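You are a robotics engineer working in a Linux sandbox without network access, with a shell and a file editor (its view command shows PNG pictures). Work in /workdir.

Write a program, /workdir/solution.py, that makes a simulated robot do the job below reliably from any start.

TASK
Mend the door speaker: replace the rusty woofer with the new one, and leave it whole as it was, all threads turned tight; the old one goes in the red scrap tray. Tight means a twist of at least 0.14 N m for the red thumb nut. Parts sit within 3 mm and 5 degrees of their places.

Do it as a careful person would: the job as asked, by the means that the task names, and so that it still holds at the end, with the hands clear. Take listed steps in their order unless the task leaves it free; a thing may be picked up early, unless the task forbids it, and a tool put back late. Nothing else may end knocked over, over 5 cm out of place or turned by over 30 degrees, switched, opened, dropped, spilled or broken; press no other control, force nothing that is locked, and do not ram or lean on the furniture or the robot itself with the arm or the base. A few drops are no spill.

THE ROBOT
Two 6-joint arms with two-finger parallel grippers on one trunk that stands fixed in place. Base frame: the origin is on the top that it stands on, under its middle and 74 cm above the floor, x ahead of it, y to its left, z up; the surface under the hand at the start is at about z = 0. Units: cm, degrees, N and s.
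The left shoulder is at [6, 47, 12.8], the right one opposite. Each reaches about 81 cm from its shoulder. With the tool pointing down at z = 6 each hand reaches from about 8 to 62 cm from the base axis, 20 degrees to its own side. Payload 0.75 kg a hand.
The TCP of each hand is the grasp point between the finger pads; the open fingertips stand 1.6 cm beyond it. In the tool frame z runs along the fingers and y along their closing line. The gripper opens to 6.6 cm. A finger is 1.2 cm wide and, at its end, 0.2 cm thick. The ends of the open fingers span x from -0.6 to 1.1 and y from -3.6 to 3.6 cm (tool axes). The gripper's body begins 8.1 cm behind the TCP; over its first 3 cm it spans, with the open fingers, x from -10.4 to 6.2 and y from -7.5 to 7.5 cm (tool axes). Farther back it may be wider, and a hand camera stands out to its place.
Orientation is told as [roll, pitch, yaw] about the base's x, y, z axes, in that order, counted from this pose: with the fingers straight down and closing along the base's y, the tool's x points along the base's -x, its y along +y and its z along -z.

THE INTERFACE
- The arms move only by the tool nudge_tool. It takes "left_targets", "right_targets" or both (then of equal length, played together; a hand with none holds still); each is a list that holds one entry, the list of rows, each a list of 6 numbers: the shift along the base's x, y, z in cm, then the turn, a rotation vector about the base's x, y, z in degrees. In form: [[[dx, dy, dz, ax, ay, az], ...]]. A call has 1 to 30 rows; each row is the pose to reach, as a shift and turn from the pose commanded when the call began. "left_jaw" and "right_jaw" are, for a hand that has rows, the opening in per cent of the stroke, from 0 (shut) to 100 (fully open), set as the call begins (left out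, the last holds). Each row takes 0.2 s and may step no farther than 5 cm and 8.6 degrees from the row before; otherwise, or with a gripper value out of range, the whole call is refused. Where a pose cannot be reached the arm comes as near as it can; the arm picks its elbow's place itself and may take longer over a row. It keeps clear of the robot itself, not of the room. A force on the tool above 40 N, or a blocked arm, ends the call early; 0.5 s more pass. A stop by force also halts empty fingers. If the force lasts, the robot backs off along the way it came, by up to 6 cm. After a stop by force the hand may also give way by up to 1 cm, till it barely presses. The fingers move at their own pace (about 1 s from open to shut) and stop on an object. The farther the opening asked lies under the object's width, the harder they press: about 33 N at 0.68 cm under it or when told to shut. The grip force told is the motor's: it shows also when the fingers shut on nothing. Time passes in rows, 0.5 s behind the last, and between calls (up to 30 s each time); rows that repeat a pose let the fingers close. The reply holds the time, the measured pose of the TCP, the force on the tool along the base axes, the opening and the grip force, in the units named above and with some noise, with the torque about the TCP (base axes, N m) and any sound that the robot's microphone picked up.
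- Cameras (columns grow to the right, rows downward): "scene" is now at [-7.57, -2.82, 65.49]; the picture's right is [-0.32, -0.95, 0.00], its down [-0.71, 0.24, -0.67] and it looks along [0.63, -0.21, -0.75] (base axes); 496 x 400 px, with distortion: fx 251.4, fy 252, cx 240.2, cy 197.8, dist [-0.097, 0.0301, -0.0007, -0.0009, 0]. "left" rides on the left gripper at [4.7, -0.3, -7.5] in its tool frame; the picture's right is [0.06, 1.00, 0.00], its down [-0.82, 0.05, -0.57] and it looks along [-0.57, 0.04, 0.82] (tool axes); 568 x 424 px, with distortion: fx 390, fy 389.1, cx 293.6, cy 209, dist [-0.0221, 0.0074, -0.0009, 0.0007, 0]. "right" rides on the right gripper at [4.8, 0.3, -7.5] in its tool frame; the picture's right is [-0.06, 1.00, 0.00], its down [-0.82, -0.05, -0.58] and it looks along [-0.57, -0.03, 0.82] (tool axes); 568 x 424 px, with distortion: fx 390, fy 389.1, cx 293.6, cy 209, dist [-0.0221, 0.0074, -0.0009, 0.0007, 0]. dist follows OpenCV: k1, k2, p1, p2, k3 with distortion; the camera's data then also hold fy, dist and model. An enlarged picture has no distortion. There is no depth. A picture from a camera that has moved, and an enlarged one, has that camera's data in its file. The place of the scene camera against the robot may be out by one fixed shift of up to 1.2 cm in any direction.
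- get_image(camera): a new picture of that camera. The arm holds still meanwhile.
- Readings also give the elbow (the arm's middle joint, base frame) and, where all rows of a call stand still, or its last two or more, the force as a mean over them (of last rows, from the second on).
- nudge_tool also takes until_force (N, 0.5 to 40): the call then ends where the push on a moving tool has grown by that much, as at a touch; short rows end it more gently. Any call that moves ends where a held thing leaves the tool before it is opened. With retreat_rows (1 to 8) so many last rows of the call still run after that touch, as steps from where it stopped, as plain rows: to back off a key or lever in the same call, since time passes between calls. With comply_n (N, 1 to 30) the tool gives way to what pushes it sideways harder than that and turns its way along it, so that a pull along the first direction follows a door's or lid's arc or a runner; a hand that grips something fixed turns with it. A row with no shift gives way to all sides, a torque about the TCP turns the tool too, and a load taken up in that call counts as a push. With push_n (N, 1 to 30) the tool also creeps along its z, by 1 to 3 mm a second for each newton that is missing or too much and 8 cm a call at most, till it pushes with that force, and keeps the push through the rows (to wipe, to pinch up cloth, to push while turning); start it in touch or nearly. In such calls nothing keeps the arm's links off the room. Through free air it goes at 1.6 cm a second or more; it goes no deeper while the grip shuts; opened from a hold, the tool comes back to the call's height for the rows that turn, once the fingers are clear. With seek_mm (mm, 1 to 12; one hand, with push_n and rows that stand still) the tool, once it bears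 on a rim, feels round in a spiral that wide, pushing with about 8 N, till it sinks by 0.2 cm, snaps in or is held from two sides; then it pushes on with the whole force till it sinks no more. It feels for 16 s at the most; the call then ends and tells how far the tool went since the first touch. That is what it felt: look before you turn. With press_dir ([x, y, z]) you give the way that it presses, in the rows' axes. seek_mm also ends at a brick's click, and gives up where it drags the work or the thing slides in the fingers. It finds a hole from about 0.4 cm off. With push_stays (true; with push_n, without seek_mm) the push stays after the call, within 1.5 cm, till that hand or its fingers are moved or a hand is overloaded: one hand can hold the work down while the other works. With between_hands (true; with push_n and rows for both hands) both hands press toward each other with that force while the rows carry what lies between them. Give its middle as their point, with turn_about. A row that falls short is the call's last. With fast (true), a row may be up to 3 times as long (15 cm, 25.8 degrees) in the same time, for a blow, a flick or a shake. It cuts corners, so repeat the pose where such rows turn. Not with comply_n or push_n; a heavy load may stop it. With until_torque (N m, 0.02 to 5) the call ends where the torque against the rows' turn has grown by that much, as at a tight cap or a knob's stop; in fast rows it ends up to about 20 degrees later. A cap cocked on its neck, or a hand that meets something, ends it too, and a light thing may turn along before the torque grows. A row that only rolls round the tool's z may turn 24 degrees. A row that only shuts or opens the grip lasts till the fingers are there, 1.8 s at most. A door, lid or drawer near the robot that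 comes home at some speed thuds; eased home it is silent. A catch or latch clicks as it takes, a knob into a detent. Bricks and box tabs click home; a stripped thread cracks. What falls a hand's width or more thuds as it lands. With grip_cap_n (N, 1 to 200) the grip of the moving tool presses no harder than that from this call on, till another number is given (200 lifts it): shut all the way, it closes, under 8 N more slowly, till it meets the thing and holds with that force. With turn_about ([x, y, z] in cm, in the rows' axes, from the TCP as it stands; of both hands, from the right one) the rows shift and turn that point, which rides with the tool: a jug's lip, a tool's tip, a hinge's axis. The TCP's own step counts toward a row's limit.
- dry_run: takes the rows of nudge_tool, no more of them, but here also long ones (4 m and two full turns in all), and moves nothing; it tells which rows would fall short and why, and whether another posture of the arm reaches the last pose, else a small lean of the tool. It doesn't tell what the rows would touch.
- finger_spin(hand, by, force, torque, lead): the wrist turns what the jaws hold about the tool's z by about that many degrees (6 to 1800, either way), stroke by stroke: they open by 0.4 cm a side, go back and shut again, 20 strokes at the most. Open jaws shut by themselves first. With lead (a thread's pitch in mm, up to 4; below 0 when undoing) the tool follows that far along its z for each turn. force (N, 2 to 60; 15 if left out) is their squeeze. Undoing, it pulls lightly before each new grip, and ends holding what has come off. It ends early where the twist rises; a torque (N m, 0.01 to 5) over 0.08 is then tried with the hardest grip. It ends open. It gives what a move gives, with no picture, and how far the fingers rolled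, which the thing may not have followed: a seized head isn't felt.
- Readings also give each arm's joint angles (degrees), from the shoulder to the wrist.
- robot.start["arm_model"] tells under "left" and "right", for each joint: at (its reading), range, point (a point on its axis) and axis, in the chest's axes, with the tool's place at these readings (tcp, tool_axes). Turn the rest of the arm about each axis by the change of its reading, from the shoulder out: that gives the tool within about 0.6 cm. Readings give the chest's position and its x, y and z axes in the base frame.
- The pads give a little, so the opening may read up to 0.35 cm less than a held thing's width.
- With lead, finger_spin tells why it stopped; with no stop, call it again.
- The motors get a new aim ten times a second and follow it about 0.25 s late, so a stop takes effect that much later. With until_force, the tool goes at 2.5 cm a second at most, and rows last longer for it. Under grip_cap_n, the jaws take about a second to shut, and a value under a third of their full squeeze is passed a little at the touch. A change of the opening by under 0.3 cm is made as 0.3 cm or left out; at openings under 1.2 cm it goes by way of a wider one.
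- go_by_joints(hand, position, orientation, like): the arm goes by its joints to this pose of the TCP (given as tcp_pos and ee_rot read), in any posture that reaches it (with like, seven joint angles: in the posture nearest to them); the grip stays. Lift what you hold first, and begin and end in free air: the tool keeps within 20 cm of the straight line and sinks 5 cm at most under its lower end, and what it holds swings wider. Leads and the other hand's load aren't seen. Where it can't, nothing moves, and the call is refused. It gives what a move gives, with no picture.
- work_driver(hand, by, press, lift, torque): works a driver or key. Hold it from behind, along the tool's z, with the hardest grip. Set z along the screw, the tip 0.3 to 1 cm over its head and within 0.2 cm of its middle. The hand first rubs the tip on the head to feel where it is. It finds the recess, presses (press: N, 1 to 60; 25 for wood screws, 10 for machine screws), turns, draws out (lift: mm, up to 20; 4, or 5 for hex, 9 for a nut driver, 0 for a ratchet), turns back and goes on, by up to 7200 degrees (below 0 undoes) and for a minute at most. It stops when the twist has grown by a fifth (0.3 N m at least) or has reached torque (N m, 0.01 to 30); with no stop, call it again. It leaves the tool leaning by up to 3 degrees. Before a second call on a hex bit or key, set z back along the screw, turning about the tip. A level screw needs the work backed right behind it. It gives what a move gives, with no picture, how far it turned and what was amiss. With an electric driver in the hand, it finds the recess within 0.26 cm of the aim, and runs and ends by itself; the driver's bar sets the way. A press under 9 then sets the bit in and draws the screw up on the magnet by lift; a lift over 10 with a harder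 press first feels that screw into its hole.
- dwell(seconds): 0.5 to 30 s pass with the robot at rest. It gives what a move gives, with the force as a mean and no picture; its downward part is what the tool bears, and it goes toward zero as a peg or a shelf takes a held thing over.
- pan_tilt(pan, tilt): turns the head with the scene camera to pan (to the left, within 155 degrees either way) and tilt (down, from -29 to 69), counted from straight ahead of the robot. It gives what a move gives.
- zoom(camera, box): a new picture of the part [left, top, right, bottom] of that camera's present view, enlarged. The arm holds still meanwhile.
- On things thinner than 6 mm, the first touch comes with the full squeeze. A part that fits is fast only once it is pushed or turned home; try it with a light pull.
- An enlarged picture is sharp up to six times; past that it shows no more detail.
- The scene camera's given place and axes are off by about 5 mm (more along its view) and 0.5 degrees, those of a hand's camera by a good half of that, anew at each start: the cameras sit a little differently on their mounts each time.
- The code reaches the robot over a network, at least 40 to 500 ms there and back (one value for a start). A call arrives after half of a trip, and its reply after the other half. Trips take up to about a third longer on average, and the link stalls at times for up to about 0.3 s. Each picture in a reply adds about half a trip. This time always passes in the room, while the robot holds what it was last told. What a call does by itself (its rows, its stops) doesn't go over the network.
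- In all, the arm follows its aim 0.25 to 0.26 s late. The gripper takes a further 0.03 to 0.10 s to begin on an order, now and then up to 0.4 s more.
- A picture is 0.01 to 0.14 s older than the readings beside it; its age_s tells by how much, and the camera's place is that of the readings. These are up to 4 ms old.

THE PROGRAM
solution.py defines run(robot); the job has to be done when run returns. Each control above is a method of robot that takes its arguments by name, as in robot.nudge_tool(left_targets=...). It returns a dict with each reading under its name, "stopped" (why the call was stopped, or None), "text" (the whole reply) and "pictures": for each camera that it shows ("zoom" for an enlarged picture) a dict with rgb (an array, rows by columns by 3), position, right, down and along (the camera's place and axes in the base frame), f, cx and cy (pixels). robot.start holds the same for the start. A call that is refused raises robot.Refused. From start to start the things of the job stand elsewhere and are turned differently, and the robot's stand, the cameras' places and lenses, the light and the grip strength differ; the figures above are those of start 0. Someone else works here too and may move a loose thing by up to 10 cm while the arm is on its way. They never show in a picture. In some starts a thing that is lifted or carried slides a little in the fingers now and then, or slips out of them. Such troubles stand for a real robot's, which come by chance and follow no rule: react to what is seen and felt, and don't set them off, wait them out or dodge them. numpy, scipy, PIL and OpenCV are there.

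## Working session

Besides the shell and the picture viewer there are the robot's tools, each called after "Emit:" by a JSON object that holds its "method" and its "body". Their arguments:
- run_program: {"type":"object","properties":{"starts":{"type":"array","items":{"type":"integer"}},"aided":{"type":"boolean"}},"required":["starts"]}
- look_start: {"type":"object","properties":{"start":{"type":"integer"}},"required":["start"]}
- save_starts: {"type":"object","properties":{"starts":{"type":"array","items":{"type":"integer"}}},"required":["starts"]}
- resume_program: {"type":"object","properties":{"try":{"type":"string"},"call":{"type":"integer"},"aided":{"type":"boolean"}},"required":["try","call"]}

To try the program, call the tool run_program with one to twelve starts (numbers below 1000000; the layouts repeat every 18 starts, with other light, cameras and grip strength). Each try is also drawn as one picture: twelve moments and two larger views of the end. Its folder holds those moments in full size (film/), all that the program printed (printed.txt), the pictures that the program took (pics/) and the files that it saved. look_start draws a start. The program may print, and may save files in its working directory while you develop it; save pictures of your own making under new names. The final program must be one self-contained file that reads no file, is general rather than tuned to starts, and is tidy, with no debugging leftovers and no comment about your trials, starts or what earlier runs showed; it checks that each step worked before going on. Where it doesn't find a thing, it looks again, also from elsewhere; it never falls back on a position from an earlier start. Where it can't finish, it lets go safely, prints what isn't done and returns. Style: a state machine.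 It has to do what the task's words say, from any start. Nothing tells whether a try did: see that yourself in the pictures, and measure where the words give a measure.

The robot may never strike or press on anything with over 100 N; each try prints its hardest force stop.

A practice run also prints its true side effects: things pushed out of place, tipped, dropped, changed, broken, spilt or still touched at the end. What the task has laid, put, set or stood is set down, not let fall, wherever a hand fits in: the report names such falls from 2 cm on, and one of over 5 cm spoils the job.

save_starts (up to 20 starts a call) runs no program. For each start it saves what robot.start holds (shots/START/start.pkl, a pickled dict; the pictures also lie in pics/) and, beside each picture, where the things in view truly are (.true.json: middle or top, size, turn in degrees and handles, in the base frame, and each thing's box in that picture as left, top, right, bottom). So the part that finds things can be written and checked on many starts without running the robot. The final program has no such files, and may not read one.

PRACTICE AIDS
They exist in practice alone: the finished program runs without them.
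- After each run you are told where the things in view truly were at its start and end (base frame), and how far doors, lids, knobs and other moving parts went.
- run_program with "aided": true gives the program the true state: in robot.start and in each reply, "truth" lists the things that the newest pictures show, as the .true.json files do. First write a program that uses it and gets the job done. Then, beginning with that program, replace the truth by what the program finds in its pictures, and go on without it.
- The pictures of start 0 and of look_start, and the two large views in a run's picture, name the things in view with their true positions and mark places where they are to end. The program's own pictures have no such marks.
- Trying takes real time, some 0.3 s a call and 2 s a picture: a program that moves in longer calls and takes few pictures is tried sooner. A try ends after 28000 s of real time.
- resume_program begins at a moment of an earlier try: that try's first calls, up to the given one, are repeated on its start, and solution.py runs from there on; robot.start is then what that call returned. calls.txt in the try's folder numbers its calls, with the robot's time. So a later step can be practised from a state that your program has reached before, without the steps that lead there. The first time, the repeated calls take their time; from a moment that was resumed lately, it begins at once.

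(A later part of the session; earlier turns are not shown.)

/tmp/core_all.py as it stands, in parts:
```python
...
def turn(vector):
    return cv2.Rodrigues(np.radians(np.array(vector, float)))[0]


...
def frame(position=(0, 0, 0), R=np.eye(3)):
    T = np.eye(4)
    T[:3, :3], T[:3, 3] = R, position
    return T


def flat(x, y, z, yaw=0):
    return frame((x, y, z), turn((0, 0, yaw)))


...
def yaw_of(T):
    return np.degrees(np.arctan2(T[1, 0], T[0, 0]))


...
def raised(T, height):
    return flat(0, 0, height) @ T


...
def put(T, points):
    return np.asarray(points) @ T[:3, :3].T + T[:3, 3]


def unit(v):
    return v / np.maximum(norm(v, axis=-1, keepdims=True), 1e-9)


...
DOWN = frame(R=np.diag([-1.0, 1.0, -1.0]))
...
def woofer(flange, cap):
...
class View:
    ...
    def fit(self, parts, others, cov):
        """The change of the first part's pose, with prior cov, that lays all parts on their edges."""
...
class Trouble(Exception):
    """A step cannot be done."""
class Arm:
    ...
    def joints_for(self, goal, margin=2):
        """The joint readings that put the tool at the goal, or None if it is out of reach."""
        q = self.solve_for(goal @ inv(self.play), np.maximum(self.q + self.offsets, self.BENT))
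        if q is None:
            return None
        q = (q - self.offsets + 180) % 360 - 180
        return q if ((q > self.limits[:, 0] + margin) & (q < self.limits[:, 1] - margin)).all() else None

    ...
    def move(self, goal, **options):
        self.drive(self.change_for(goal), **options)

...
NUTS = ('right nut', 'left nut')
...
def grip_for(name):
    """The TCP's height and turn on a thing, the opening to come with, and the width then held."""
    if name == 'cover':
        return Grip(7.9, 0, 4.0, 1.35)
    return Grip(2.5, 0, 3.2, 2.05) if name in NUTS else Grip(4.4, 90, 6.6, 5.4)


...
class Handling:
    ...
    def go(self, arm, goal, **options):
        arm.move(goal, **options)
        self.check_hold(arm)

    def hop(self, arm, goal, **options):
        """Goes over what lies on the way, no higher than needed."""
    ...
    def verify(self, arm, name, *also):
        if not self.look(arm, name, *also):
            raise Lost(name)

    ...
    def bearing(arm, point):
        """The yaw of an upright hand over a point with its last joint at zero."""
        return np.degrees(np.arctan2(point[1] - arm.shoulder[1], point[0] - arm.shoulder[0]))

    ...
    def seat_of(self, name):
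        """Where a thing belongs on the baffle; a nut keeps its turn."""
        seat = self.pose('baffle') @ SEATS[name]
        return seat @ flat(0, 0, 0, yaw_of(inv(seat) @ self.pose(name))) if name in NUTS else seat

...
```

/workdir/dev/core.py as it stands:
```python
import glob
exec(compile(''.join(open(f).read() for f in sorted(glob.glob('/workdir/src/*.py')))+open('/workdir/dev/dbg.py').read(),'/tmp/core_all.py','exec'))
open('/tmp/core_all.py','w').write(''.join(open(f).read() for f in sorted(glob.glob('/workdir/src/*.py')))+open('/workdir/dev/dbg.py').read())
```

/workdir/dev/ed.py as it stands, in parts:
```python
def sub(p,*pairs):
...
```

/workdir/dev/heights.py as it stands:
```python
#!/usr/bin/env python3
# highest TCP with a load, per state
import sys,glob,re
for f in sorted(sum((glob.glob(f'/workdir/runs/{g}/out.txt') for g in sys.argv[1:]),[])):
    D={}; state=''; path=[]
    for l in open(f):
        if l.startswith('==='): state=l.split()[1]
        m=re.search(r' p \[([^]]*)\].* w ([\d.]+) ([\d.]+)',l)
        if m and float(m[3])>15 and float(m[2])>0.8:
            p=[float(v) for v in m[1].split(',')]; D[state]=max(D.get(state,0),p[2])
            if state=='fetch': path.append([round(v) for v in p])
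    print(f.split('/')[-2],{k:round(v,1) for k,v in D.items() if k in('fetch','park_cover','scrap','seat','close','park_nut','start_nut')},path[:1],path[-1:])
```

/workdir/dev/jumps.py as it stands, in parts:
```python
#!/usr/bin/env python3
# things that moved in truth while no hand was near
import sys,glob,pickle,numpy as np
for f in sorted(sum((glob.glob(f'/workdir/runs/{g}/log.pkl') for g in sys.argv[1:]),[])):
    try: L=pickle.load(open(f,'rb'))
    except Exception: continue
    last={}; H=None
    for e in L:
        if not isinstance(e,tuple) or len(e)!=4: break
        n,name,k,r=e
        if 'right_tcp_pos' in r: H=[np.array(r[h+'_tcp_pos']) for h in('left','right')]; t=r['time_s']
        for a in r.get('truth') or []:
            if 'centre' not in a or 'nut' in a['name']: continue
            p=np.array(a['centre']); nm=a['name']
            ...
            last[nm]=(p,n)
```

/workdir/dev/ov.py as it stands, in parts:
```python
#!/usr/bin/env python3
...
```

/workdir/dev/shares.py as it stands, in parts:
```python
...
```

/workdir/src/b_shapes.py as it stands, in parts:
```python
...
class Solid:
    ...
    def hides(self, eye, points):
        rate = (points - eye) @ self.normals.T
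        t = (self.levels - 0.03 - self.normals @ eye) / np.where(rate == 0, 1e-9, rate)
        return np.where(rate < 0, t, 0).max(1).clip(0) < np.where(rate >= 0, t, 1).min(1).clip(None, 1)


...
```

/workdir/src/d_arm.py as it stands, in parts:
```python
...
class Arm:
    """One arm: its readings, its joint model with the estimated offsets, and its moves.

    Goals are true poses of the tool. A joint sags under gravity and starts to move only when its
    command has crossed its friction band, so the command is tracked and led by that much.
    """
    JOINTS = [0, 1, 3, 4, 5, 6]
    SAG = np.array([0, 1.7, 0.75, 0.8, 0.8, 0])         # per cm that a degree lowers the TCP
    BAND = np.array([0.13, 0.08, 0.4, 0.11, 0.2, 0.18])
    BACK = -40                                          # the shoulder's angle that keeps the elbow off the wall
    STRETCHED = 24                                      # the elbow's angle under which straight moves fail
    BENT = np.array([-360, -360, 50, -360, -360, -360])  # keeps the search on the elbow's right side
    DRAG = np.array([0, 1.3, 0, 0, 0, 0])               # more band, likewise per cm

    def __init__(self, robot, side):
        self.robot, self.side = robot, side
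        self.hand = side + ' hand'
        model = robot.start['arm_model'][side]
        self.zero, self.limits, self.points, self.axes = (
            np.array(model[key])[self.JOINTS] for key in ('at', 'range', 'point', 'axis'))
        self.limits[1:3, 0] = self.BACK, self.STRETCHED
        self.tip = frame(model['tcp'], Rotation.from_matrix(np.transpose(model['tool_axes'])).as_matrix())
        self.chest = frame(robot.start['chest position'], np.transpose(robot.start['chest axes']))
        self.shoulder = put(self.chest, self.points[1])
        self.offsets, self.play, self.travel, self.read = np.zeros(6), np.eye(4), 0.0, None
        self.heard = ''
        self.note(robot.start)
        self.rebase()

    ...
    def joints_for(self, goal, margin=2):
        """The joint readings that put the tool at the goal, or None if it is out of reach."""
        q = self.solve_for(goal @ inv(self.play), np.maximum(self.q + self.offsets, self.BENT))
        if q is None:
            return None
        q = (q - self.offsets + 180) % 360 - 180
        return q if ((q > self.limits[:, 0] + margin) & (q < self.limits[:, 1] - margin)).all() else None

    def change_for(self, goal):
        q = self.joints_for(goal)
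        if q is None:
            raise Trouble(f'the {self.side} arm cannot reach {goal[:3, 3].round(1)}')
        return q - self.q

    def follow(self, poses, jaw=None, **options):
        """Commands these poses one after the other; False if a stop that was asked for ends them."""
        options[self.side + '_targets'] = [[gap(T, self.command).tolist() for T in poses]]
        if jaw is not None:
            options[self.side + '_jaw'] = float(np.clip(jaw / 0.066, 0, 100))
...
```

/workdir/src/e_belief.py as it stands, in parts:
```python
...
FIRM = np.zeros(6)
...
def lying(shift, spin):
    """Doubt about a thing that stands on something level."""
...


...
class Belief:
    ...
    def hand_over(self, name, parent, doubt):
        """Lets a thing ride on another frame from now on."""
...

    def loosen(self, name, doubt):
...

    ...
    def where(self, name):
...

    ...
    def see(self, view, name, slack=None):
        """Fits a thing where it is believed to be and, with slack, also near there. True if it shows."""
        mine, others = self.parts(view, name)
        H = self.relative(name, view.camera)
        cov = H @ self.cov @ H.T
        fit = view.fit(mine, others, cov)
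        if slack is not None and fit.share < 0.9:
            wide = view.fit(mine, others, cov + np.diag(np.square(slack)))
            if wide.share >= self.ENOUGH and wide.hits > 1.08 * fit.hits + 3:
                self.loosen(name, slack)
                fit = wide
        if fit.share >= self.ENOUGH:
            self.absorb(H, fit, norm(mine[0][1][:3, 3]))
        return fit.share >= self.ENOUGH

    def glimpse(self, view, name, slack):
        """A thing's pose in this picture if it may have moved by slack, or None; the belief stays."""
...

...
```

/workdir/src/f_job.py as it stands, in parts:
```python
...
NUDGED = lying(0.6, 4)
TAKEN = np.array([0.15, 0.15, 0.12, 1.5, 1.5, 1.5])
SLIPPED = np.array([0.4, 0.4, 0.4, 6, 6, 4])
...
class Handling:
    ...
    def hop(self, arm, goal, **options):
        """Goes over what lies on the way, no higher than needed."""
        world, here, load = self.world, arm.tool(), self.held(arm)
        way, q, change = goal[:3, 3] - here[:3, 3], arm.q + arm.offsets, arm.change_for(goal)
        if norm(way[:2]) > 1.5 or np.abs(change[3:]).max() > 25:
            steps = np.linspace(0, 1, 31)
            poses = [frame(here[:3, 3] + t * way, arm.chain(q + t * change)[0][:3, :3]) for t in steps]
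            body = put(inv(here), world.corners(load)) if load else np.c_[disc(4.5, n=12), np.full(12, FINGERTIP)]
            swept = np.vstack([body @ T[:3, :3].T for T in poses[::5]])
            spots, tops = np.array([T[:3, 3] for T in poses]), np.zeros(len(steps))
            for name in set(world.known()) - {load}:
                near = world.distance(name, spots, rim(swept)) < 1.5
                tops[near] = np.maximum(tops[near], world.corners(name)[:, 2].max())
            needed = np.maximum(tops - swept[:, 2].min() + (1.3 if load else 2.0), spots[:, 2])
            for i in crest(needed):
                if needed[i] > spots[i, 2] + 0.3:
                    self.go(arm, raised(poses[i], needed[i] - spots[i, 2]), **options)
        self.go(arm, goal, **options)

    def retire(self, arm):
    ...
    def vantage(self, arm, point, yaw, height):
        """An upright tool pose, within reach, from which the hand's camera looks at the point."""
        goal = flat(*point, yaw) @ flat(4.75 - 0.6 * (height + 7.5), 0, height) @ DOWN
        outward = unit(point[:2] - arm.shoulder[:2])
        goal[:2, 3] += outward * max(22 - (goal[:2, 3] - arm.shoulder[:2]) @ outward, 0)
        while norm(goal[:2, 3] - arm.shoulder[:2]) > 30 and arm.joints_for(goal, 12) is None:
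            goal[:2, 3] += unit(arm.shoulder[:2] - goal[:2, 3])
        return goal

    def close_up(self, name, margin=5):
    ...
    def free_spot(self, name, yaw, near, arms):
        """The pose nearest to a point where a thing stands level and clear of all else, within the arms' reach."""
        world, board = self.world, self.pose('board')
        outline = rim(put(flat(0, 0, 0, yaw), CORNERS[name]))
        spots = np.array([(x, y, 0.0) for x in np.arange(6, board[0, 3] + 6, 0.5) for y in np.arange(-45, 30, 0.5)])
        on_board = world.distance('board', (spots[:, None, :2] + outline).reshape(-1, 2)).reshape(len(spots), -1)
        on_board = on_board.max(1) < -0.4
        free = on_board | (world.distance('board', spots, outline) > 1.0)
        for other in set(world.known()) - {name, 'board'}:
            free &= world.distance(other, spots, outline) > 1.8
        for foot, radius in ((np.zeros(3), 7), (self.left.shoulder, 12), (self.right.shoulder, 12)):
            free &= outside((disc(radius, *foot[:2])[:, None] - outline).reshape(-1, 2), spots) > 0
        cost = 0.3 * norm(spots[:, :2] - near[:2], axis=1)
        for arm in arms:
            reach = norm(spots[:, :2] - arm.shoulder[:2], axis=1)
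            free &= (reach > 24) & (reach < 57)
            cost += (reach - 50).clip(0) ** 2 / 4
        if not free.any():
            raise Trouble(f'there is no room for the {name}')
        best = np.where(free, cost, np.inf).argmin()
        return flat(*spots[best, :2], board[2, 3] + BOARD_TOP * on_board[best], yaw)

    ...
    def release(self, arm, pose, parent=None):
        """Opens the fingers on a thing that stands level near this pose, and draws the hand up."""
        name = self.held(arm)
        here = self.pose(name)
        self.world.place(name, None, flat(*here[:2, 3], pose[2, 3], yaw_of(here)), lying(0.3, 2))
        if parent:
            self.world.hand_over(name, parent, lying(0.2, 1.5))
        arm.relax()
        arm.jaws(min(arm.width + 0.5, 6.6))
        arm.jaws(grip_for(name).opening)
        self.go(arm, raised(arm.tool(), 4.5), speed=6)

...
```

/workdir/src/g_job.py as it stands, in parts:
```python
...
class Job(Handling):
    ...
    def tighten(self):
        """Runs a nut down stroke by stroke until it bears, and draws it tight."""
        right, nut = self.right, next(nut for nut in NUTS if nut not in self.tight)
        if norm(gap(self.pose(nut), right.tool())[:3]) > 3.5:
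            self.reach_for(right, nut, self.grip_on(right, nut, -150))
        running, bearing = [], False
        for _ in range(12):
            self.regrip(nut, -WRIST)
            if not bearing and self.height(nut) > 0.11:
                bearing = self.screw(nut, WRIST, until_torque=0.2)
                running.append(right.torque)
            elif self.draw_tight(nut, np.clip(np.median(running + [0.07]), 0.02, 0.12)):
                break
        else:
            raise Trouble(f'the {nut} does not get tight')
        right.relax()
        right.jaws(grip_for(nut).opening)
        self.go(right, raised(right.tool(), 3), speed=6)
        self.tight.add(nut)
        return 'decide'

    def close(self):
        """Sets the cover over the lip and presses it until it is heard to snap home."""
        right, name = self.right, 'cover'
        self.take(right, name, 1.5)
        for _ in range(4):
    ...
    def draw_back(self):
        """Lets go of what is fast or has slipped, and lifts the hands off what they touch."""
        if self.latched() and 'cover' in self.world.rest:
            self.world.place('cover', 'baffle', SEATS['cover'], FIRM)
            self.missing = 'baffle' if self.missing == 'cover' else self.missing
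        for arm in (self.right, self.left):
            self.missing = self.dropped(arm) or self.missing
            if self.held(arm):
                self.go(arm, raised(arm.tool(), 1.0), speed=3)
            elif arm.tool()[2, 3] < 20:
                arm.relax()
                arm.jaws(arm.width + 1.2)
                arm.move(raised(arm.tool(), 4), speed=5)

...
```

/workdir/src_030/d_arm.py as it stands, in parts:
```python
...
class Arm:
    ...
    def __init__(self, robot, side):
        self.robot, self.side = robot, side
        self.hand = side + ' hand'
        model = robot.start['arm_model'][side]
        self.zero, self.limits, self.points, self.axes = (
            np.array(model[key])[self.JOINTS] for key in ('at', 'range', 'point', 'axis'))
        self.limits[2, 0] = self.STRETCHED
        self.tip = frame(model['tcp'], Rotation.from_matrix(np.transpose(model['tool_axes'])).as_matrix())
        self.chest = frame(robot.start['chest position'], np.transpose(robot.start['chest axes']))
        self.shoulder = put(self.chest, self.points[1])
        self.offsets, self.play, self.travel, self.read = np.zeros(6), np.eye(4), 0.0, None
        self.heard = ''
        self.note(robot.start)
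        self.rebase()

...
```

View /workdir/runs/032_start43/film.png

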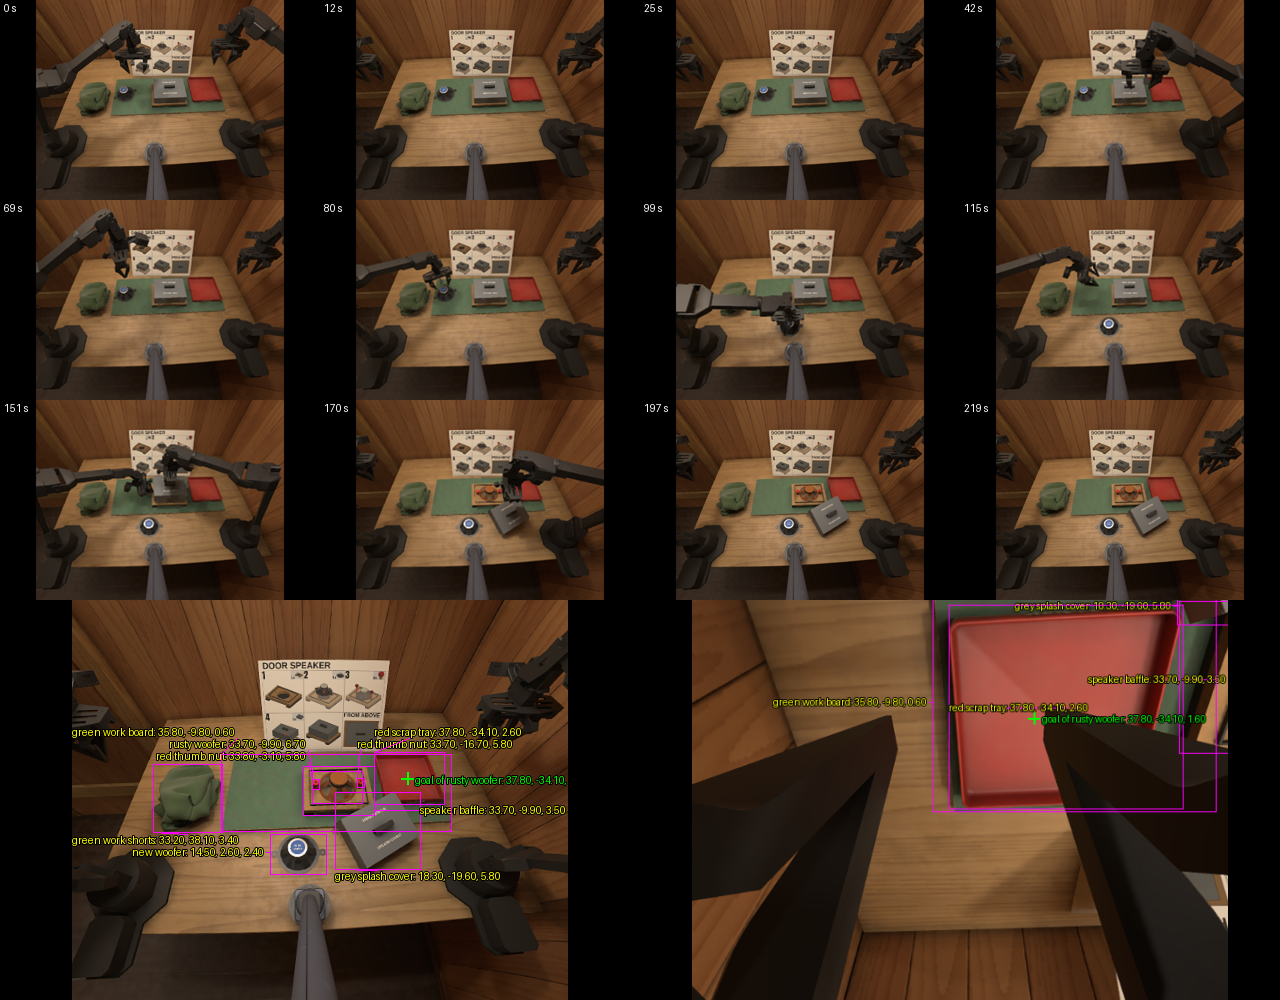

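```bash
cd /workdir; cp -r src src_032; cat dev/ed.py; python3 - <<'P'
import sys; sys.path.insert(0,'dev')
from ed import sub
sub('b',"""        return np.where(rate < 0, t, 0).max(1).clip(0) < np.where(rate >= 0, t, 1).min(1).clip(None, 1)
""","""        enter, leave = np.where(rate < 0, t, 0).max(1), np.where(rate >= 0, t, 1).min(1)
        return (0 < enter) & (enter < leave.clip(None, 1))
""")
sub('d',"""    BACK = -40                                          # the shoulder's angle that keeps the elbow off the wall
""","""    ROOM = 5                                            # for the elbow outside the shoulder; a wall is near
""",
"""        self.limits[1:3, 0] = self.BACK, self.STRETCHED
""","""        self.limits[2, 0] = self.STRETCHED
""",
"""        q = (q - self.offsets + 180) % 360 - 180
        return q if ((q > self.limits[:, 0] + margin) & (q < self.limits[:, 1] - margin)).all() else None
""","""        q = (q - self.offsets + 180) % 360 - 180
        swing, lift = (turn(self.axes[i] * (q[i] - self.zero[i])) for i in (0, 1))
        elbow_out = (swing @ lift @ (self.points[2] - self.points[1]))[1] * np.sign(self.shoulder[1])
        allowed = (q > self.limits[:, 0] + margin) & (q < self.limits[:, 1] - margin)
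        return q if allowed.all() and elbow_out < self.ROOM else None

    def within_reach(self, goal, margin=2, most=8):
        \"\"\"The goal, moved towards the middle of the arm's reach by as little as is needed.\"\"\"
        outward = (goal[:3, 3] - self.shoulder) * (1, 1, 0)
        step = unit(outward) * np.sign(35 - norm(outward))
        moved = (frame(k * step) @ goal for k in range(most + 1))
        return next((pose for pose in moved if self.joints_for(pose, margin) is not None), goal)
""")
sub('f',"""            body = put(inv(here)""","""            if norm(way[:2]) > 15 and arm.joints_for(poses[15]) is None:
                self.hop(arm, arm.within_reach(poses[15]), **options)
                return self.hop(arm, goal, **options)
            body = put(inv(here)""",
"""                    self.go(arm, raised(poses[i], needed[i] - spots[i, 2]), **options)
        self.go(arm, goal, **options)
""","""                    self.go(arm, arm.within_reach(raised(poses[i], needed[i] - spots[i, 2])), **options)
        return self.go(arm, goal, **options)
""",
"""        while norm(goal[:2, 3] - arm.shoulder[:2]) > 30 and arm.joints_for(goal, 12) is None:
            goal[:2, 3] += unit(arm.shoulder[:2] - goal[:2, 3])
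        return goal
""","""        return arm.within_reach(goal, 12, 30)
""",
"(reach > 24) & (reach < 57)","(reach > 27) & (reach < 57)",
"""        \"\"\"The tool's pose in a thing's frame, with the last joint near wrist; it leans to reach a far woofer.\"\"\"…        raise Trouble(f'the {name} is out of reach')
""","""        \"\"\"The tool's pose in a thing's frame, with the last joint near wrist; it leans where it must.\"\"\"
        grip, pose = grip_for(name), self.pose(name)
        off = self.bearing(arm, pose[:3, 3]) - wrist - yaw_of(pose) - grip.yaw
        square = off if name in NUTS else 180 * round(off / 180)
        for lean in (0, 15, -15, 30, -30):
            yaw = off if lean and 'woofer' in name else square
            tool = flat(0, 0, grip.height, grip.yaw + yaw) @ frame(R=turn((0, -lean, 0))) @ DOWN
            if all(arm.joints_for(pose @ raised(tool, height), 4) is not None for height in (0, 5)):
                return tool
        raise Trouble(f'the {name} is out of reach')
""")
sub('g',"arm.move(raised(arm.tool(), 4), speed=5)","arm.move(arm.within_reach(raised(arm.tool(), 4)), speed=5)",
"self.go(arm, raised(arm.tool(), 1.0), speed=3)","self.go(arm, arm.within_reach(raised(arm.tool(), 1.0)), speed=3)")
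P
cat dev/s3.py; python3 dev/jumps.py '032*' | tail -20; python3 dev/shares.py '032*' | tail -30; python3 dev/heights.py '032*' | tail -20
```

```text
def sub(p,*pairs):
    p='/workdir/src/'+[f for f in sorted(__import__('os').listdir('/workdir/src')) if f.startswith(p)][0]; s=open(p).read()
    for a,b in zip(pairs[::2],pairs[1::2]):
        if '…' in a:
            x,y=a.split('…'); i=s.index(x); j=s.index(y,i+len(x)); s=s[:i]+b+s[j:]
        else:
            assert s.count(a)==1,(p,a,s.count(a)); s=s.replace(a,b)
    open(p,'w').write(s)
import sys; sys.path.insert(0,'/workdir/dev')
from h1 import *
class Fake:
    def __init__(s,n): s.start=pickle.load(open(f'/workdir/shots/{n}/start.pkl','rb'))
def job_from(path,n=0):
    _,tag,d=pickle.load(open(path,'rb')); objs=[object.__new__(c) for c in (Job,Arm,Arm,Belief)]
    for o,e in zip(objs,d): o.__dict__.update(e); o.robot=None
    job,job.left,job.right,job.world=objs; w=job.world
    w.arms={'left':job.left,'right':job.right}; w.joints={h+' joints':a for h,a in w.arms.items()}; job.pose=w.pose; job.where=w.where
    return job
def vw(v):
    view=mk(v); view.aim=v['aim']; return view
if __name__=='__main__':
    job=job_from(glob.glob('/workdir/runs/023_start0/snap/*end*')[0]); w=job.world; view=vw(views('023_start0')[5])
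    _f=View.fit
    def f(s,*a):
        r=_f(s,*a); print(gap(w.pose('new woofer'),np.eye(4)),r.change,r.hits,r.seen); return r
    View.fit=f
    _s=View.sweep; S=[]
    def sw(s,*a): r=_s(s,*a); S.append(r); return r
    View.sweep=sw
    print(w.search(view,'new woofer',w.pose('board')[:3,3],40)); print(np.max(S,1))
032_start40 grey splash cover calls 86 87 t 144.5 [ 23.3 -17.2  14.3] -> [ 20.7 -16.8   8.3] -82.0 hands [array([27.25, 41.73, 28.2 ]), array([ 23.96, -16.77,  18.1 ])]
032_start41 new woofer calls 36 37 t 75.5 [28.2 11.7  3.6] -> [27.5  4.9  3.6] 77.0 hands [array([27.76, 11.48, 10.58]), array([ 27.46, -41.79,  29.03])]
032_start41 grey splash cover calls 74 75 t 150.7 [ 28.5 -15.   14.4] -> [ 27.4 -15.9   8.7] -93.0 hands [array([27.5 , 41.03, 28.54]), array([ 28.46, -13.36,  18.36])]
032_start42 new woofer calls 317 318 t 599.8 [21.7 -4.8 11.3] -> [19.8 -6.4  4.6] 143.0 hands [array([27.27, 41.35, 28.58]), array([21.72, -5.19, 13.35])]
032_start43 grey splash cover calls 92 93 t 168.8 [ 19.7 -15.5  14.4] -> [ 18.3 -19.6   5.8] -63.0 hands [array([26.86, 42.81, 28.77]), array([ 19.19, -14.15,  18.4 ])]
032_start44 new woofer calls 334 335 t 521.0 [17.7  0.2 11.5] -> [17.5  0.2  3.1] 119.0 hands [array([25.47, 42.28, 28.34]), array([18.09, -0.12, 14.12])]
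032_start47 new woofer calls 314 315 t 546.3 [18.8 -3.2  9.7] -> [18.6 -3.1  3.2] -91.0 hands [array([27.04, 42.37, 29.13]), array([18.49, -2.65, 12.15])]
032_start47 grey splash cover calls 545 546 t 926.3 [ 15.9 -22.1   9.3] -> [ 15.  -21.5   4.4] -91.0 hands [array([27.04, 42.37, 29.13]), array([ 15.85, -21.64,  13.47])]
032_start48 grey splash cover calls 539 540 t 949.3 [  8.8 -22.6  11.3] -> [  9.3 -21.3   4.4] 72.0 hands [array([26.22, 42.5 , 29.23]), array([  9.67, -21.21,  18.38])]
032_start49 new woofer calls 279 280 t 506.7 [25.3 -4.2 11.3] -> [21.9 -4.7  5. ] -82.0 hands [array([26.66, 42.15, 27.96]), array([25.53, -4.69, 14.19])]
032_start50 grey splash cover calls 91 92 t 164.6 [ 15.5 -20.   14.4] -> [ 12.  -23.8   6.1] 25.0 hands [array([26.65, 43.21, 29.11]), array([ 13.56, -20.21,  18.69])]
032_start51 grey splash cover calls 520 521 t 851.2 [  8.3 -22.5   9.4] -> [  7.8 -22.9   3.8] 85.0 hands [array([27.04, 42.35, 28.99]), array([  8.62, -23.  ,  13.42])]
('calibrate', 'right', 'new woofer', '') 24 [0.   0.12 0.94] pts [  2. 144.]
('fetch', 'left', 'new woofer', '') 34 [0.1  0.8  0.89] pts [239. 269.]
('uncover', 'scene', 'cover', 'held') 11 [0.67 0.73 0.9 ] pts [249. 258.]
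('uncover', 'scene', 'baffle', '') 11 [0.63 0.65 0.79] pts [291. 382.]
('park_cover', 'right', 'cover', 'held') 23 [0.57 0.68 0.87] pts [51. 56.]
('park_cover', 'right', 'cover', '') 15 [0.61 0.63 0.77] pts [109. 126.]
('park_nut', 'right', 'nut', '') 20 [0.7  0.71 0.81] pts [85. 86.]
('scrap', 'right', 'rusty woofer', 'held') 45 [0.65 0.76 0.85] pts [176. 191.]
('scrap', 'right', 'rusty woofer', '') 24 [0.71 0.79 0.83] pts [230.  267.5]
('seat', 'right', 'new woofer', '') 32 [0.7  0.71 0.86] pts [214.  253.5]
('seat', 'right', 'new woofer', 'held') 44 [0.67 0.72 0.85] pts [179. 189.]
('start_nut', 'right', 'nut', '') 36 [0.6  0.7  0.79] pts [85. 87.]
('start_nut', 'right', 'baffle', '') 97 [0.68 0.76 0.86] pts [119. 157.]
('tighten', 'right', 'baffle', '') 126 [0.69 0.74 0.81] pts [219. 280.]
('close', 'right', 'cover', '') 33 [0.48 0.63 0.77] pts [103. 121.]
('close', 'right', 'cover', 'held') 34 [0.55 0.57 0.7 ] pts [51. 58.]
('inspect', 'scene', 'baffle', '') 9 [0.64 0.66 0.94] pts [533. 579.]
('inspect', 'scene', 'tray', '') 9 [0.69 0.7  0.76] pts [456. 460.]
('recover', 'scene', 'new woofer', '') 12 [0.49 0.52 0.96] pts [303.  316.5]
032_start40 {'fetch': 7.4, 'park_cover': 21.2, 'park_nut': 8.5, 'scrap': 12.5, 'seat': 12.6, 'start_nut': 9.0, 'close': 18.5} [[29, 12, 6]] [[23, 5, 6]]
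032_start41 {'park_cover': 18.9, 'park_nut': 8.6, 'scrap': 13.7, 'seat': 6.8} [] []
032_start42 {'fetch': 7.7, 'park_cover': 18.3, 'park_nut': 9.1, 'scrap': 13.0, 'seat': 15.4, 'start_nut': 9.1, 'close': 18.5} [[37, 7, 6]] [[14, 0, 5]]
032_start43 {'fetch': 7.1, 'park_cover': 18.3} [[37, 18, 6]] [[15, 3, 5]]
032_start44 {'fetch': 7.2, 'park_cover': 18.3, 'park_nut': 8.8, 'scrap': 12.6, 'seat': 14.2, 'start_nut': 9.6, 'close': 18.2} [[32, 11, 6]] [[15, 3, 5]]
032_start45 {} [] []
032_start46 {'fetch': 7.2, 'park_cover': 18.5, 'park_nut': 8.7, 'scrap': 12.9, 'seat': 13.6, 'start_nut': 9.5, 'close': 18.6} [[39, 12, 6]] [[14, 0, 5]]
032_start47 {'fetch': 7.1, 'park_cover': 18.3, 'park_nut': 8.7, 'scrap': 12.7, 'seat': 14.0, 'start_nut': 9.2, 'close': 18.9} [[35, 10, 6]] [[15, 0, 4]]
032_start48 {'fetch': 7.0, 'park_cover': 18.8, 'park_nut': 8.8, 'scrap': 12.9, 'seat': 13.1, 'start_nut': 9.4, 'close': 19.2} [[33, 6, 5]] [[23, 6, 5]]
032_start49 {'fetch': 7.5, 'park_cover': 18.2, 'park_nut': 8.9, 'scrap': 12.8, 'seat': 15.6, 'start_nut': 9.3, 'close': 18.6} [[38, 14, 6]] [[14, 2, 5]]
032_start50 {'fetch': 7.0, 'park_cover': 18.6, 'park_nut': 8.8, 'scrap': 13.2, 'seat': 13.2, 'start_nut': 9.2, 'close': 18.5} [[37, 13, 5]] [[24, 5, 5]]
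032_start51 {'fetch': 7.3, 'park_cover': 18.6, 'park_nut': 8.6, 'scrap': 12.8, 'seat': 13.2, 'start_nut': 9.2, 'close': 18.6} [[35, 6, 6]] [[23, 5, 6]]
```

```bash
cd /workdir; grep -n -B3 -A2 "is out of reach" src/f_job.py; for s in 49 50; do grep -n -B6 -A12 "SETBACK close Lost" runs/032_start$s/out.txt | cut -c1-230; done; grep -h NUTZ runs/032_*/out.txt | head -30; cat dev/xn.py
```

```text
187-            tool = flat(0, 0, grip.height, grip.yaw + yaw) @ frame(R=turn((0, -lean, 0))) @ DOWN
188-            if all(arm.joints_for(pose @ raised(tool, height), 4) is not None for height in (0, 5)):
189-                return tool
190:        raise Trouble(f'the {name} is out of reach')
191:        raise Trouble(f'the {name} is out of reach')
192-
193-    def reach_for(self, arm, name, grip, *also):
699-       miss [-0.03  0.01  0.05  0.21 -0.05 -0.  ] dq [ 0.01 -0.38 -4.19 -0.03  4.56  0.05] e [ 0.01 -0.21  0.27  0.07 -0.27  0.  ]
700- 490 t834.4 nudge_ r {'rows': 11, 'to': [-11.81, -7.97, -1.5, -1.61, 0.14, 41.26], 'right_jaw': 60.6060606060606} p [22.24, -11.41, 13.19] [0.5, 3.1, 48.2] F [5.6, 10.4, 1.7] Tz -0.05 w 4.03 0.1 
701-       miss [ 0.07 -0.    0.04 -0.18 -0.02  0.02] dq [  8.11 -24.98  39.33  -0.25 -13.02 -33.01] e [-0.04  0.12 -0.25 -0.1   0.28 -0.03]
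702- 491 t836.8 nudge_ r {'rows': 9, 'to': [-8.99, -6.07, -0.78, -0.42, 0.79, 31.35], 'right_jaw': 60.6060606060606} p [13.2, -17.53, 12.87] [1.9, 3.2, 79.4] F [3.7, 9.5, 0.8] Tz -0.05 w 4.03 0.0 
703-       miss [-0.07 -0.06 -0.11  0.27  0.14 -0.24] dq [ 10.46 -15.01  19.35   0.09  -3.6  -21.06] e [-0.04 -0.22  0.46  0.23 -0.48  0.1 ]
704-   see 492 right cover: NO 68/125 d[ 0.16 -0.38 -0.13  0.14 -0.21 -0.04] 76/110 d[ 0.35 -0.45  0.04 -0.16  0.05  0.48] ->  [ 13.14 -17.51   0.31  -2.22  -1.63 -99.94]
705:SETBACK close Lost('the cover is not where it was') call 492
706-=== recover call 492 t 836.8 offsets [ 1.14 -0.09 -0.38 -1.51 -0.71  1.17] [-0.01  0.01 -0.22 -0.97  1.56  0.02]
707- 493 t838.0 nudge_ r {'rows': 1, 'to': [0.08, 0.09, -0.24, -0.4, 0.21, -0.46]} p [13.19, -17.53, 12.87] [1.9, 3.1, 79.6] F [-0.3, -1.1, -3.0] Tz 0.0 w 4.03 0.1 
708- 494 t839.2 nudge_ r {'rows': 2, 'to': [0.0, 0.0, 0.0, 0.0, 0.0, 0.0], 'right_jaw': 79.24242424242425} p [13.19, -17.52, 12.88] [1.9, 3.1, 79.6] F [-0.2, -1.5, -1.9] Tz -0.02 w 5.23 0.0 
709- 495 t841.2 nudge_ r {'rows': 7, 'to': [-0.02, 0.0, 4.63, 1.06, -0.23, 0.2]} p [13.22, -17.52, 16.81] [1.9, 3.0, 79.8] F [0.3, 0.3, -6.4] Tz 0.02 w 5.23 0.0 
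710-       miss [ 0.04 -0.03 -0.06  0.08 -0.07  0.  ] dq [-0.   -2.09 -5.66 -0.01  7.75  0.03] e [-0.05 -0.08  0.2  -0.05 -0.22 -0.05]
711- 496 t845.9 nudge_ r {'rows': 20, 'to': [13.54, -24.69, 10.95, -0.44, -0.42, -79.58]} p [26.6, -42.1, 28.73] [1.3, 1.1, 0.2] F [-5.7, 0.0, -5.8] Tz -0.03 w 5.23 0.0 
712-       miss [-0.08 -0.12  0.15  0.1  -0.36 -0.17] dq [-62.9  -18.61  -5.83  -0.15  22.47  17.14] e [-0.29 -0.36 -0.03  0.03  0.02 -0.11]
713-   see 498 scene cover: ok 333/379 d[-0.03 -0.    0.   -0.    0.46  0.2 ] ->  [ 12.53 -17.89   0.44  -0.07   0.28 -99.73]
714-SEARCH 498 scene cover True [ 12.53 -17.89   0.44  -0.07   0.28 -99.73]
715-TRUTH recovered [('new woofer', [33.7, -10.0, 6.7], -90.0, 0), ('ed thumb nut', [33.7, -16.8, 5.8], -21.0, 0), ('splash cover', [12.5, -17.9, 3.8], -100.0, 0), ('rusty woofer', [37.9, -34.2, 4.0], -90.0, 0), ('d scrap tray', [
716-=== close call 499 t 845.9 offsets [ 1.14 -0.09 -0.38 -1.51 -0.71  1.17] [-0.01  0.01 -0.22 -0.97  1.57  0.02]
717- 500 t859.2 nudge_ r {'rows': 21, 'to': [-14.19, 24.25, -15.65, 0.97, -0.21, 80.1], 'right_jaw': 60.6060606060606} p [12.48, -18.22, 13.14] [2.0, 0.8, 80.0] F [-0.9, -7.1, -0.2] Tz -0.04 w 4.03 0.1 
790- 560 t911.9 nudge_ r {'rows': 10, 'to': [-8.15, -5.33, -0.56, -0.18, -1.62, 35.4], 'right_jaw': 60.6060606060606} p [7.8, -21.16, 12.64] [2.4, -3.0, 92.5] F [0.4, 8.4, -0.6] Tz -0.04 w 4.03 0.0 
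791-       miss [ 0.05  0.1   0.03  0.21 -0.06 -0.17] dq [ 13.34 -12.22  12.68   0.01  -0.11 -22.15] e [-0.05  0.04 -0.08 -0.04 -0.18  0.13]
792-   see 561 right cover: ok 77/117 d[ 0.03  0.02  0.04 -0.04  0.   -0.02] 77/118 d[ 0.03  0.01  0.04 -0.06  0.02 -0.05] ->  [  8.43 -22.18  -0.93  -0.01  -0.    89.54]
793- 562 t913.8 nudge_ r {'rows': 5, 'to': [0.01, 0.14, -2.95, -1.12, -0.03, -0.06]} p [7.78, -21.17, 10.43] [2.3, -3.0, 92.9] F [1.0, 0.0, 5.9] Tz -0.03 w 4.03 0.0 
794-       miss [-0.01  0.05  0.12  0.32 -0.    0.42] dq [ 0.12  2.05  2.98 -0.03 -4.73 -0.07] e [-0.01 -0.23 -0.04  0.05 -0.03 -0.46]
795-   see 563 right cover: NO 58/122 d[-0.01 -0.    0.02 -0.01 -0.01  0.02] 58/122 d[-0.01 -0.    0.03 -0.01 -0.01  0.12] ->  [  8.43 -22.18  -0.93  -0.01  -0.    89.54]
796:SETBACK close Lost('the cover is not where it was') call 563
797-=== recover call 563 t 913.8 offsets [ 0.49  0.46  0.91 -3.08  0.89  4.89] [-0.36  0.29  0.39  3.38 -1.24  0.64]
798- 564 t915.0 nudge_ r {'rows': 1, 'to': [0.1, 0.19, 0.58, 1.07, -0.15, -0.07]} p [7.78, -21.2, 10.39] [2.1, -3.0, 92.9] F [0.0, -1.0, -2.1] Tz -0.02 w 4.03 0.1 
799- 565 t916.2 nudge_ r {'rows': 2, 'to': [0.0, 0.0, 0.0, 0.0, 0.0, 0.0], 'right_jaw': 79.24242424242425} p [7.8, -21.19, 10.4] [2.3, -3.0, 92.9] F [-0.5, -0.2, -0.3] Tz -0.03 w 5.23 0.1 
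800- 566 t918.5 nudge_ r {'rows': 8, 'to': [-0.08, -0.09, 4.53, 0.9, 0.07, 0.44]} p [7.71, -21.28, 14.48] [2.4, -3.2, 93.3] F [0.0, 1.3, -6.7] Tz -0.01 w 5.23 0.0 
801-       miss [-0.01  0.    0.05  0.16 -0.06 -0.03] dq [ 0.   -3.27 -5.34 -0.    8.61  0.  ] e [ 0.06 -0.14  0.02 -0.04 -0.06  0.1 ]
802- 567 t923.8 nudge_ r {'rows': 23, 'to': [19.56, -20.05, 14.46, -1.23, 3.04, -88.5]} p [27.19, -40.99, 29.55] [3.3, -2.1, 5.3] F [-4.9, 0.8, -8.5] Tz -0.04 w 5.23 0.1 
803-       miss [-0.02  0.08  0.05  0.04 -0.28  0.29] dq [-71.08  -7.75 -22.86   0.02  31.09  18.85] e [ 0.23 -0.14  0.01 -0.02 -0.15 -0.07]
804-   see 569 scene cover: ok 402/426 d[ 0.    0.    0.01 -0.   -0.04  0.05] ->  [  8.08 -22.04  -0.48   0.52   0.38  89.64]
805-SEARCH 569 scene cover True [  8.08 -22.04  -0.48   0.52   0.38  89.64]
806-TRUTH recovered [('new woofer', [28.5, -15.4, 6.7], -91.0, 0), ('ed thumb nut', [28.4, -22.2, 5.8], -22.0, 0), ('splash cover', [8.8, -21.7, 3.8], 90.0, 0), ('rusty woofer', [33.5, -39.1, 4.0], -91.0, 0), ('d scrap tray', [32.
807-=== close call 570 t 923.8 offsets [ 0.49  0.46  0.91 -3.08  0.89  4.89] [-0.36  0.29  0.39  3.38 -1.24  0.64]
808- 571 t938.4 nudge_ r {'rows': 22, 'to': [-19.82, 20.37, -16.43, 0.79, -1.41, 88.26], 'right_jaw': 60.6060606060606} p [7.46, -21.17, 13.24] [3.1, -3.0, 92.6] F [-0.6, -7.3, -2.0] Tz -0.05 w 4.03 0.1 
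NUTZ right nut 0.01 [np.float64(0.02), np.float64(0.02)]
NUTZ left nut 0.02 [np.float64(0.06), np.float64(0.06)]
NUTZ right nut 0.02 [np.float64(0.02), np.float64(0.02)]
NUTZ left nut 0.02 [np.float64(0.0), np.float64(0.0)]
NUTZ right nut 0.01 [np.float64(-0.0), np.float64(-0.0)]
NUTZ left nut 0.01 [np.float64(0.04), np.float64(0.04)]
NUTZ right nut 0.01 [np.float64(0.06), np.float64(0.06)]
NUTZ left nut 0.01 [np.float64(0.02), np.float64(0.02)]
NUTZ right nut 0.01 [np.float64(0.02), np.float64(0.02)]
NUTZ left nut 0.02 [np.float64(0.02), np.float64(0.02)]
NUTZ right nut 0.01 [np.float64(0.02), np.float64(0.02)]
NUTZ left nut 0.02 [np.float64(0.06), np.float64(0.06)]
NUTZ right nut 0.01 [np.float64(0.02), np.float64(0.02)]
NUTZ left nut 0.02 [np.float64(0.01), np.float64(0.01)]
NUTZ right nut 0.01 [np.float64(0.01), np.float64(0.01)]
NUTZ left nut 0.02 [np.float64(0.03), np.float64(0.03)]
NUTZ right nut 0.01 [np.float64(-0.0), np.float64(-0.0)]
NUTZ left nut 0.02 [np.float64(0.06), np.float64(0.06)]
_t=Job.tighten
def tighten_(s):
    nut=next(n for n in NUTS if n not in s.tight); r=_t(s); s.look(s.right,'baffle')
    g=[s.world.glimpse(s.view,nut,(0.03,0.03,0.4,0,0,0)) for _ in range(2)]
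    P('NUTZ',nut,round(s.height(nut),2),[None if T is None else round((inv(s.pose('baffle')@SEATS[nut])@T)[2,3],2) for T in g]); return r
Job.tighten=tighten_
```

```bash
cd /workdir; sed -i '191d' src/f_job.py; python3 dev/ov.py '032_start49' 2 640 492; cp /tmp/m.png /tmp/a.png; python3 dev/ov.py '032_start50' 2 640 561 563; python3 -c "
import cv2,numpy as np
a,b=cv2.imread('/tmp/a.png'),cv2.imread('/tmp/m.png'); cv2.imwrite('/tmp/m.png',np.hstack([a[:,:640],b]))"
```

```text
1
2
```

View /tmp/m.png

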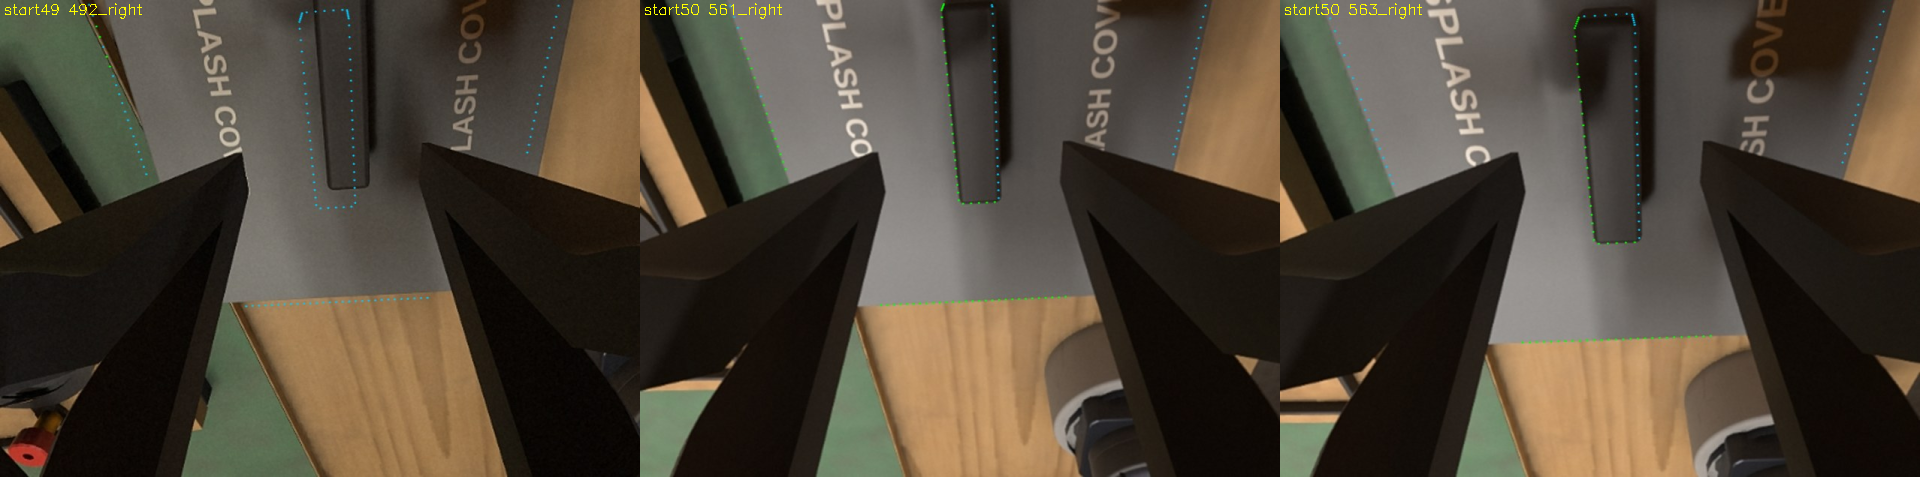

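```bash
cd /workdir; python3 - <<'P'
import sys; sys.path.insert(0,'dev')
from ed import sub
sub('e',"if wide.share >= self.ENOUGH and wide.hits > 1.08 * fit.hits + 3:","if wide.share >= self.ENOUGH and (fit.share < self.ENOUGH or wide.hits > 1.08 * fit.hits + 3):")
sub('f',"""            self.world.hand_over(name, parent, lying(0.2, 1.5))
""","""            self.world.hand_over(name, parent, lying(0.2, 1.5))
        elif name not in NUTS:
            self.world.loosen(name, UNEVEN)
""",
"""TAKEN = np""","""UNEVEN = np.array([0, 0, 0.25, 0.3, 0.3, 0])
TAKEN = np""")
sub('g',"""        self.go(right, raised(right.tool(), 3), speed=6)
        self.tight.add(nut)
""","""        self.go(right, raised(right.tool(), 3), speed=6)
        self.verify(right, 'baffle')
        seen = self.world.glimpse(self.view, nut, (0.03, 0.03, 0.4, 0, 0, 0))
        if seen is not None and (inv(self.seat_of(nut)) @ seen)[2, 3] > 0.25:
            self.world.hand_over(nut, 'baffle', FIRM)
            raise Trouble(f'the {nut} stands off the woofer')
        self.tight.add(nut)
""")
P
cat dev/h1.py | head -40; cat dev/xi.py; ls runs/032_start50/snap
```

```text
import sys,pickle; sys.path.insert(0,'/workdir/dev')
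from core import *
def mk(v):
    p=dict(rgb=cv2.imdecode(v['png'],1),right=v['told'][:3,0],down=v['told'][:3,1],along=v['told'][:3,2],position=v['told'][:3,3],f=v['focal'][0],fy=v['focal'][1],cx=v['centre'][0],cy=v['centre'][1],dist=v['dist'])
    return View(v['cam'],p)
def views(run): return {v['n']:v for v in pickle.load(open(f'/workdir/runs/{run}/views.pkl','rb'))}
if __name__=='__main__':
  ims=[]
  for run,ns in (('020_start0',(271,278,291)),('021_start0',(308,364,374))):
    V=views(run)
    for n in ns:
        v=V[n]; view=mk(v); T=v['seen'][-1][2]['right hand']; w=v['arms']['right'][2]
        im=(255*(view.rgb/255)**0.6).astype(np.uint8).copy()
        for k in BOTH:
            for s,c in zip(FINGER_HULLS[k],((255,255,0),(0,255,255),(255,0,255),(0,255,0))):
                P=put(T@flat(0,k*w/2,0),s.corners); m=len(P)//2
                pts=np.vstack([P[i]+np.linspace(0,1,200)[:,None]*(P[i+m]-P[i]) for i in range(m)]+[P[o+i]+np.linspace(0,1,200)[:,None]*(P[o+(i+1)%m]-P[o+i]) for i in range(m) for o in (0,m)]); pts=pts[pts[:,2]>0.5]
                u=view.pixel(pts).clip(-3000,3000).astype(np.int32); cv2.polylines(im,[cv2.convexHull(u)],True,c,1)
        ims.append(im)
  sheet(ims,3,600)
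# drops made on purpose, to practise the recovery
import zlib as _z
INJ=dict(rng=None,done=[],job=None,state='')
_follow=Arm.follow
def follow_(s,poses,jaw=None,**k):
    job=INJ['job']; load=job and job.held(s); st=INJ['state']
    if load and jaw is None and not k and s.squeeze>10 and INJ['done'].count(st)<1 and len(INJ['done'])<MOST and st in ODDS:
        path=norm(gap(poses[-1],s.command)[:3]); low=job.world.corners(load)[:,2].min()
        if path>2.0 and INJ['rng'].random()<ODDS[st]*min(path/8,1):
            n=INJ['rng'].integers(1,len(poses)+1); _follow(s,poses[:n]+poses[n-1:n]); INJ['done'].append(st)
            P('INJECT',st,load,'at',job.where(load),'call',s.robot.n)
            _follow(s,[s.command]*4,jaw=s.width+1.3); 
            if job.world.corners(load)[:,2].min()<6 or load in NUTS or load=='cover': _follow(s,[raised(s.command,z) for z in (1,2,3,3,3)])
            _follow(s,[s.command]*6,jaw=0); s.rebase()
            raise Trouble('injected drop')
    return _follow(s,poses,jaw,**k)
Arm.follow=follow_
def track(name,f):
    def g(s): INJ['state']=name; return f(s)
    return g
for _n in [n for n in vars(Job) if not n.startswith('_') and n not in('work','ledge','draw_back')]: setattr(Job,_n,track(_n,getattr(Job,_n)))
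_rec=Job.recover
def rec_(s):
    m=s.missing; r=_rec(s); tell(s,'recovered'); return r
Job.recover=rec_
def experiment(job,state):
    INJ['job']=job; INJ['rng']=np.random.default_rng(_z.crc32(job.robot.start['pictures']['scene']['rgb'].tobytes())); states(job,state)
000_survey.pkl
016_calibrate.pkl
036_fetch.pkl
061_uncover.pkl
087_park_cover.pkl
094_recover.pkl
099_park_cover.pkl
122_undo.pkl
183_park_nut.pkl
193_undo.pkl
247_park_nut.pkl
259_scrap.pkl
280_recover.pkl
289_scrap.pkl
321_seat.pkl
343_recover.pkl
353_seat.pkl
387_start_nut.pkl
415_tighten.pkl
474_start_nut.pkl
496_tighten.pkl
557_close.pkl
563_recover.pkl
570_close.pkl
605_inspect.pkl
610_end.pkl
```

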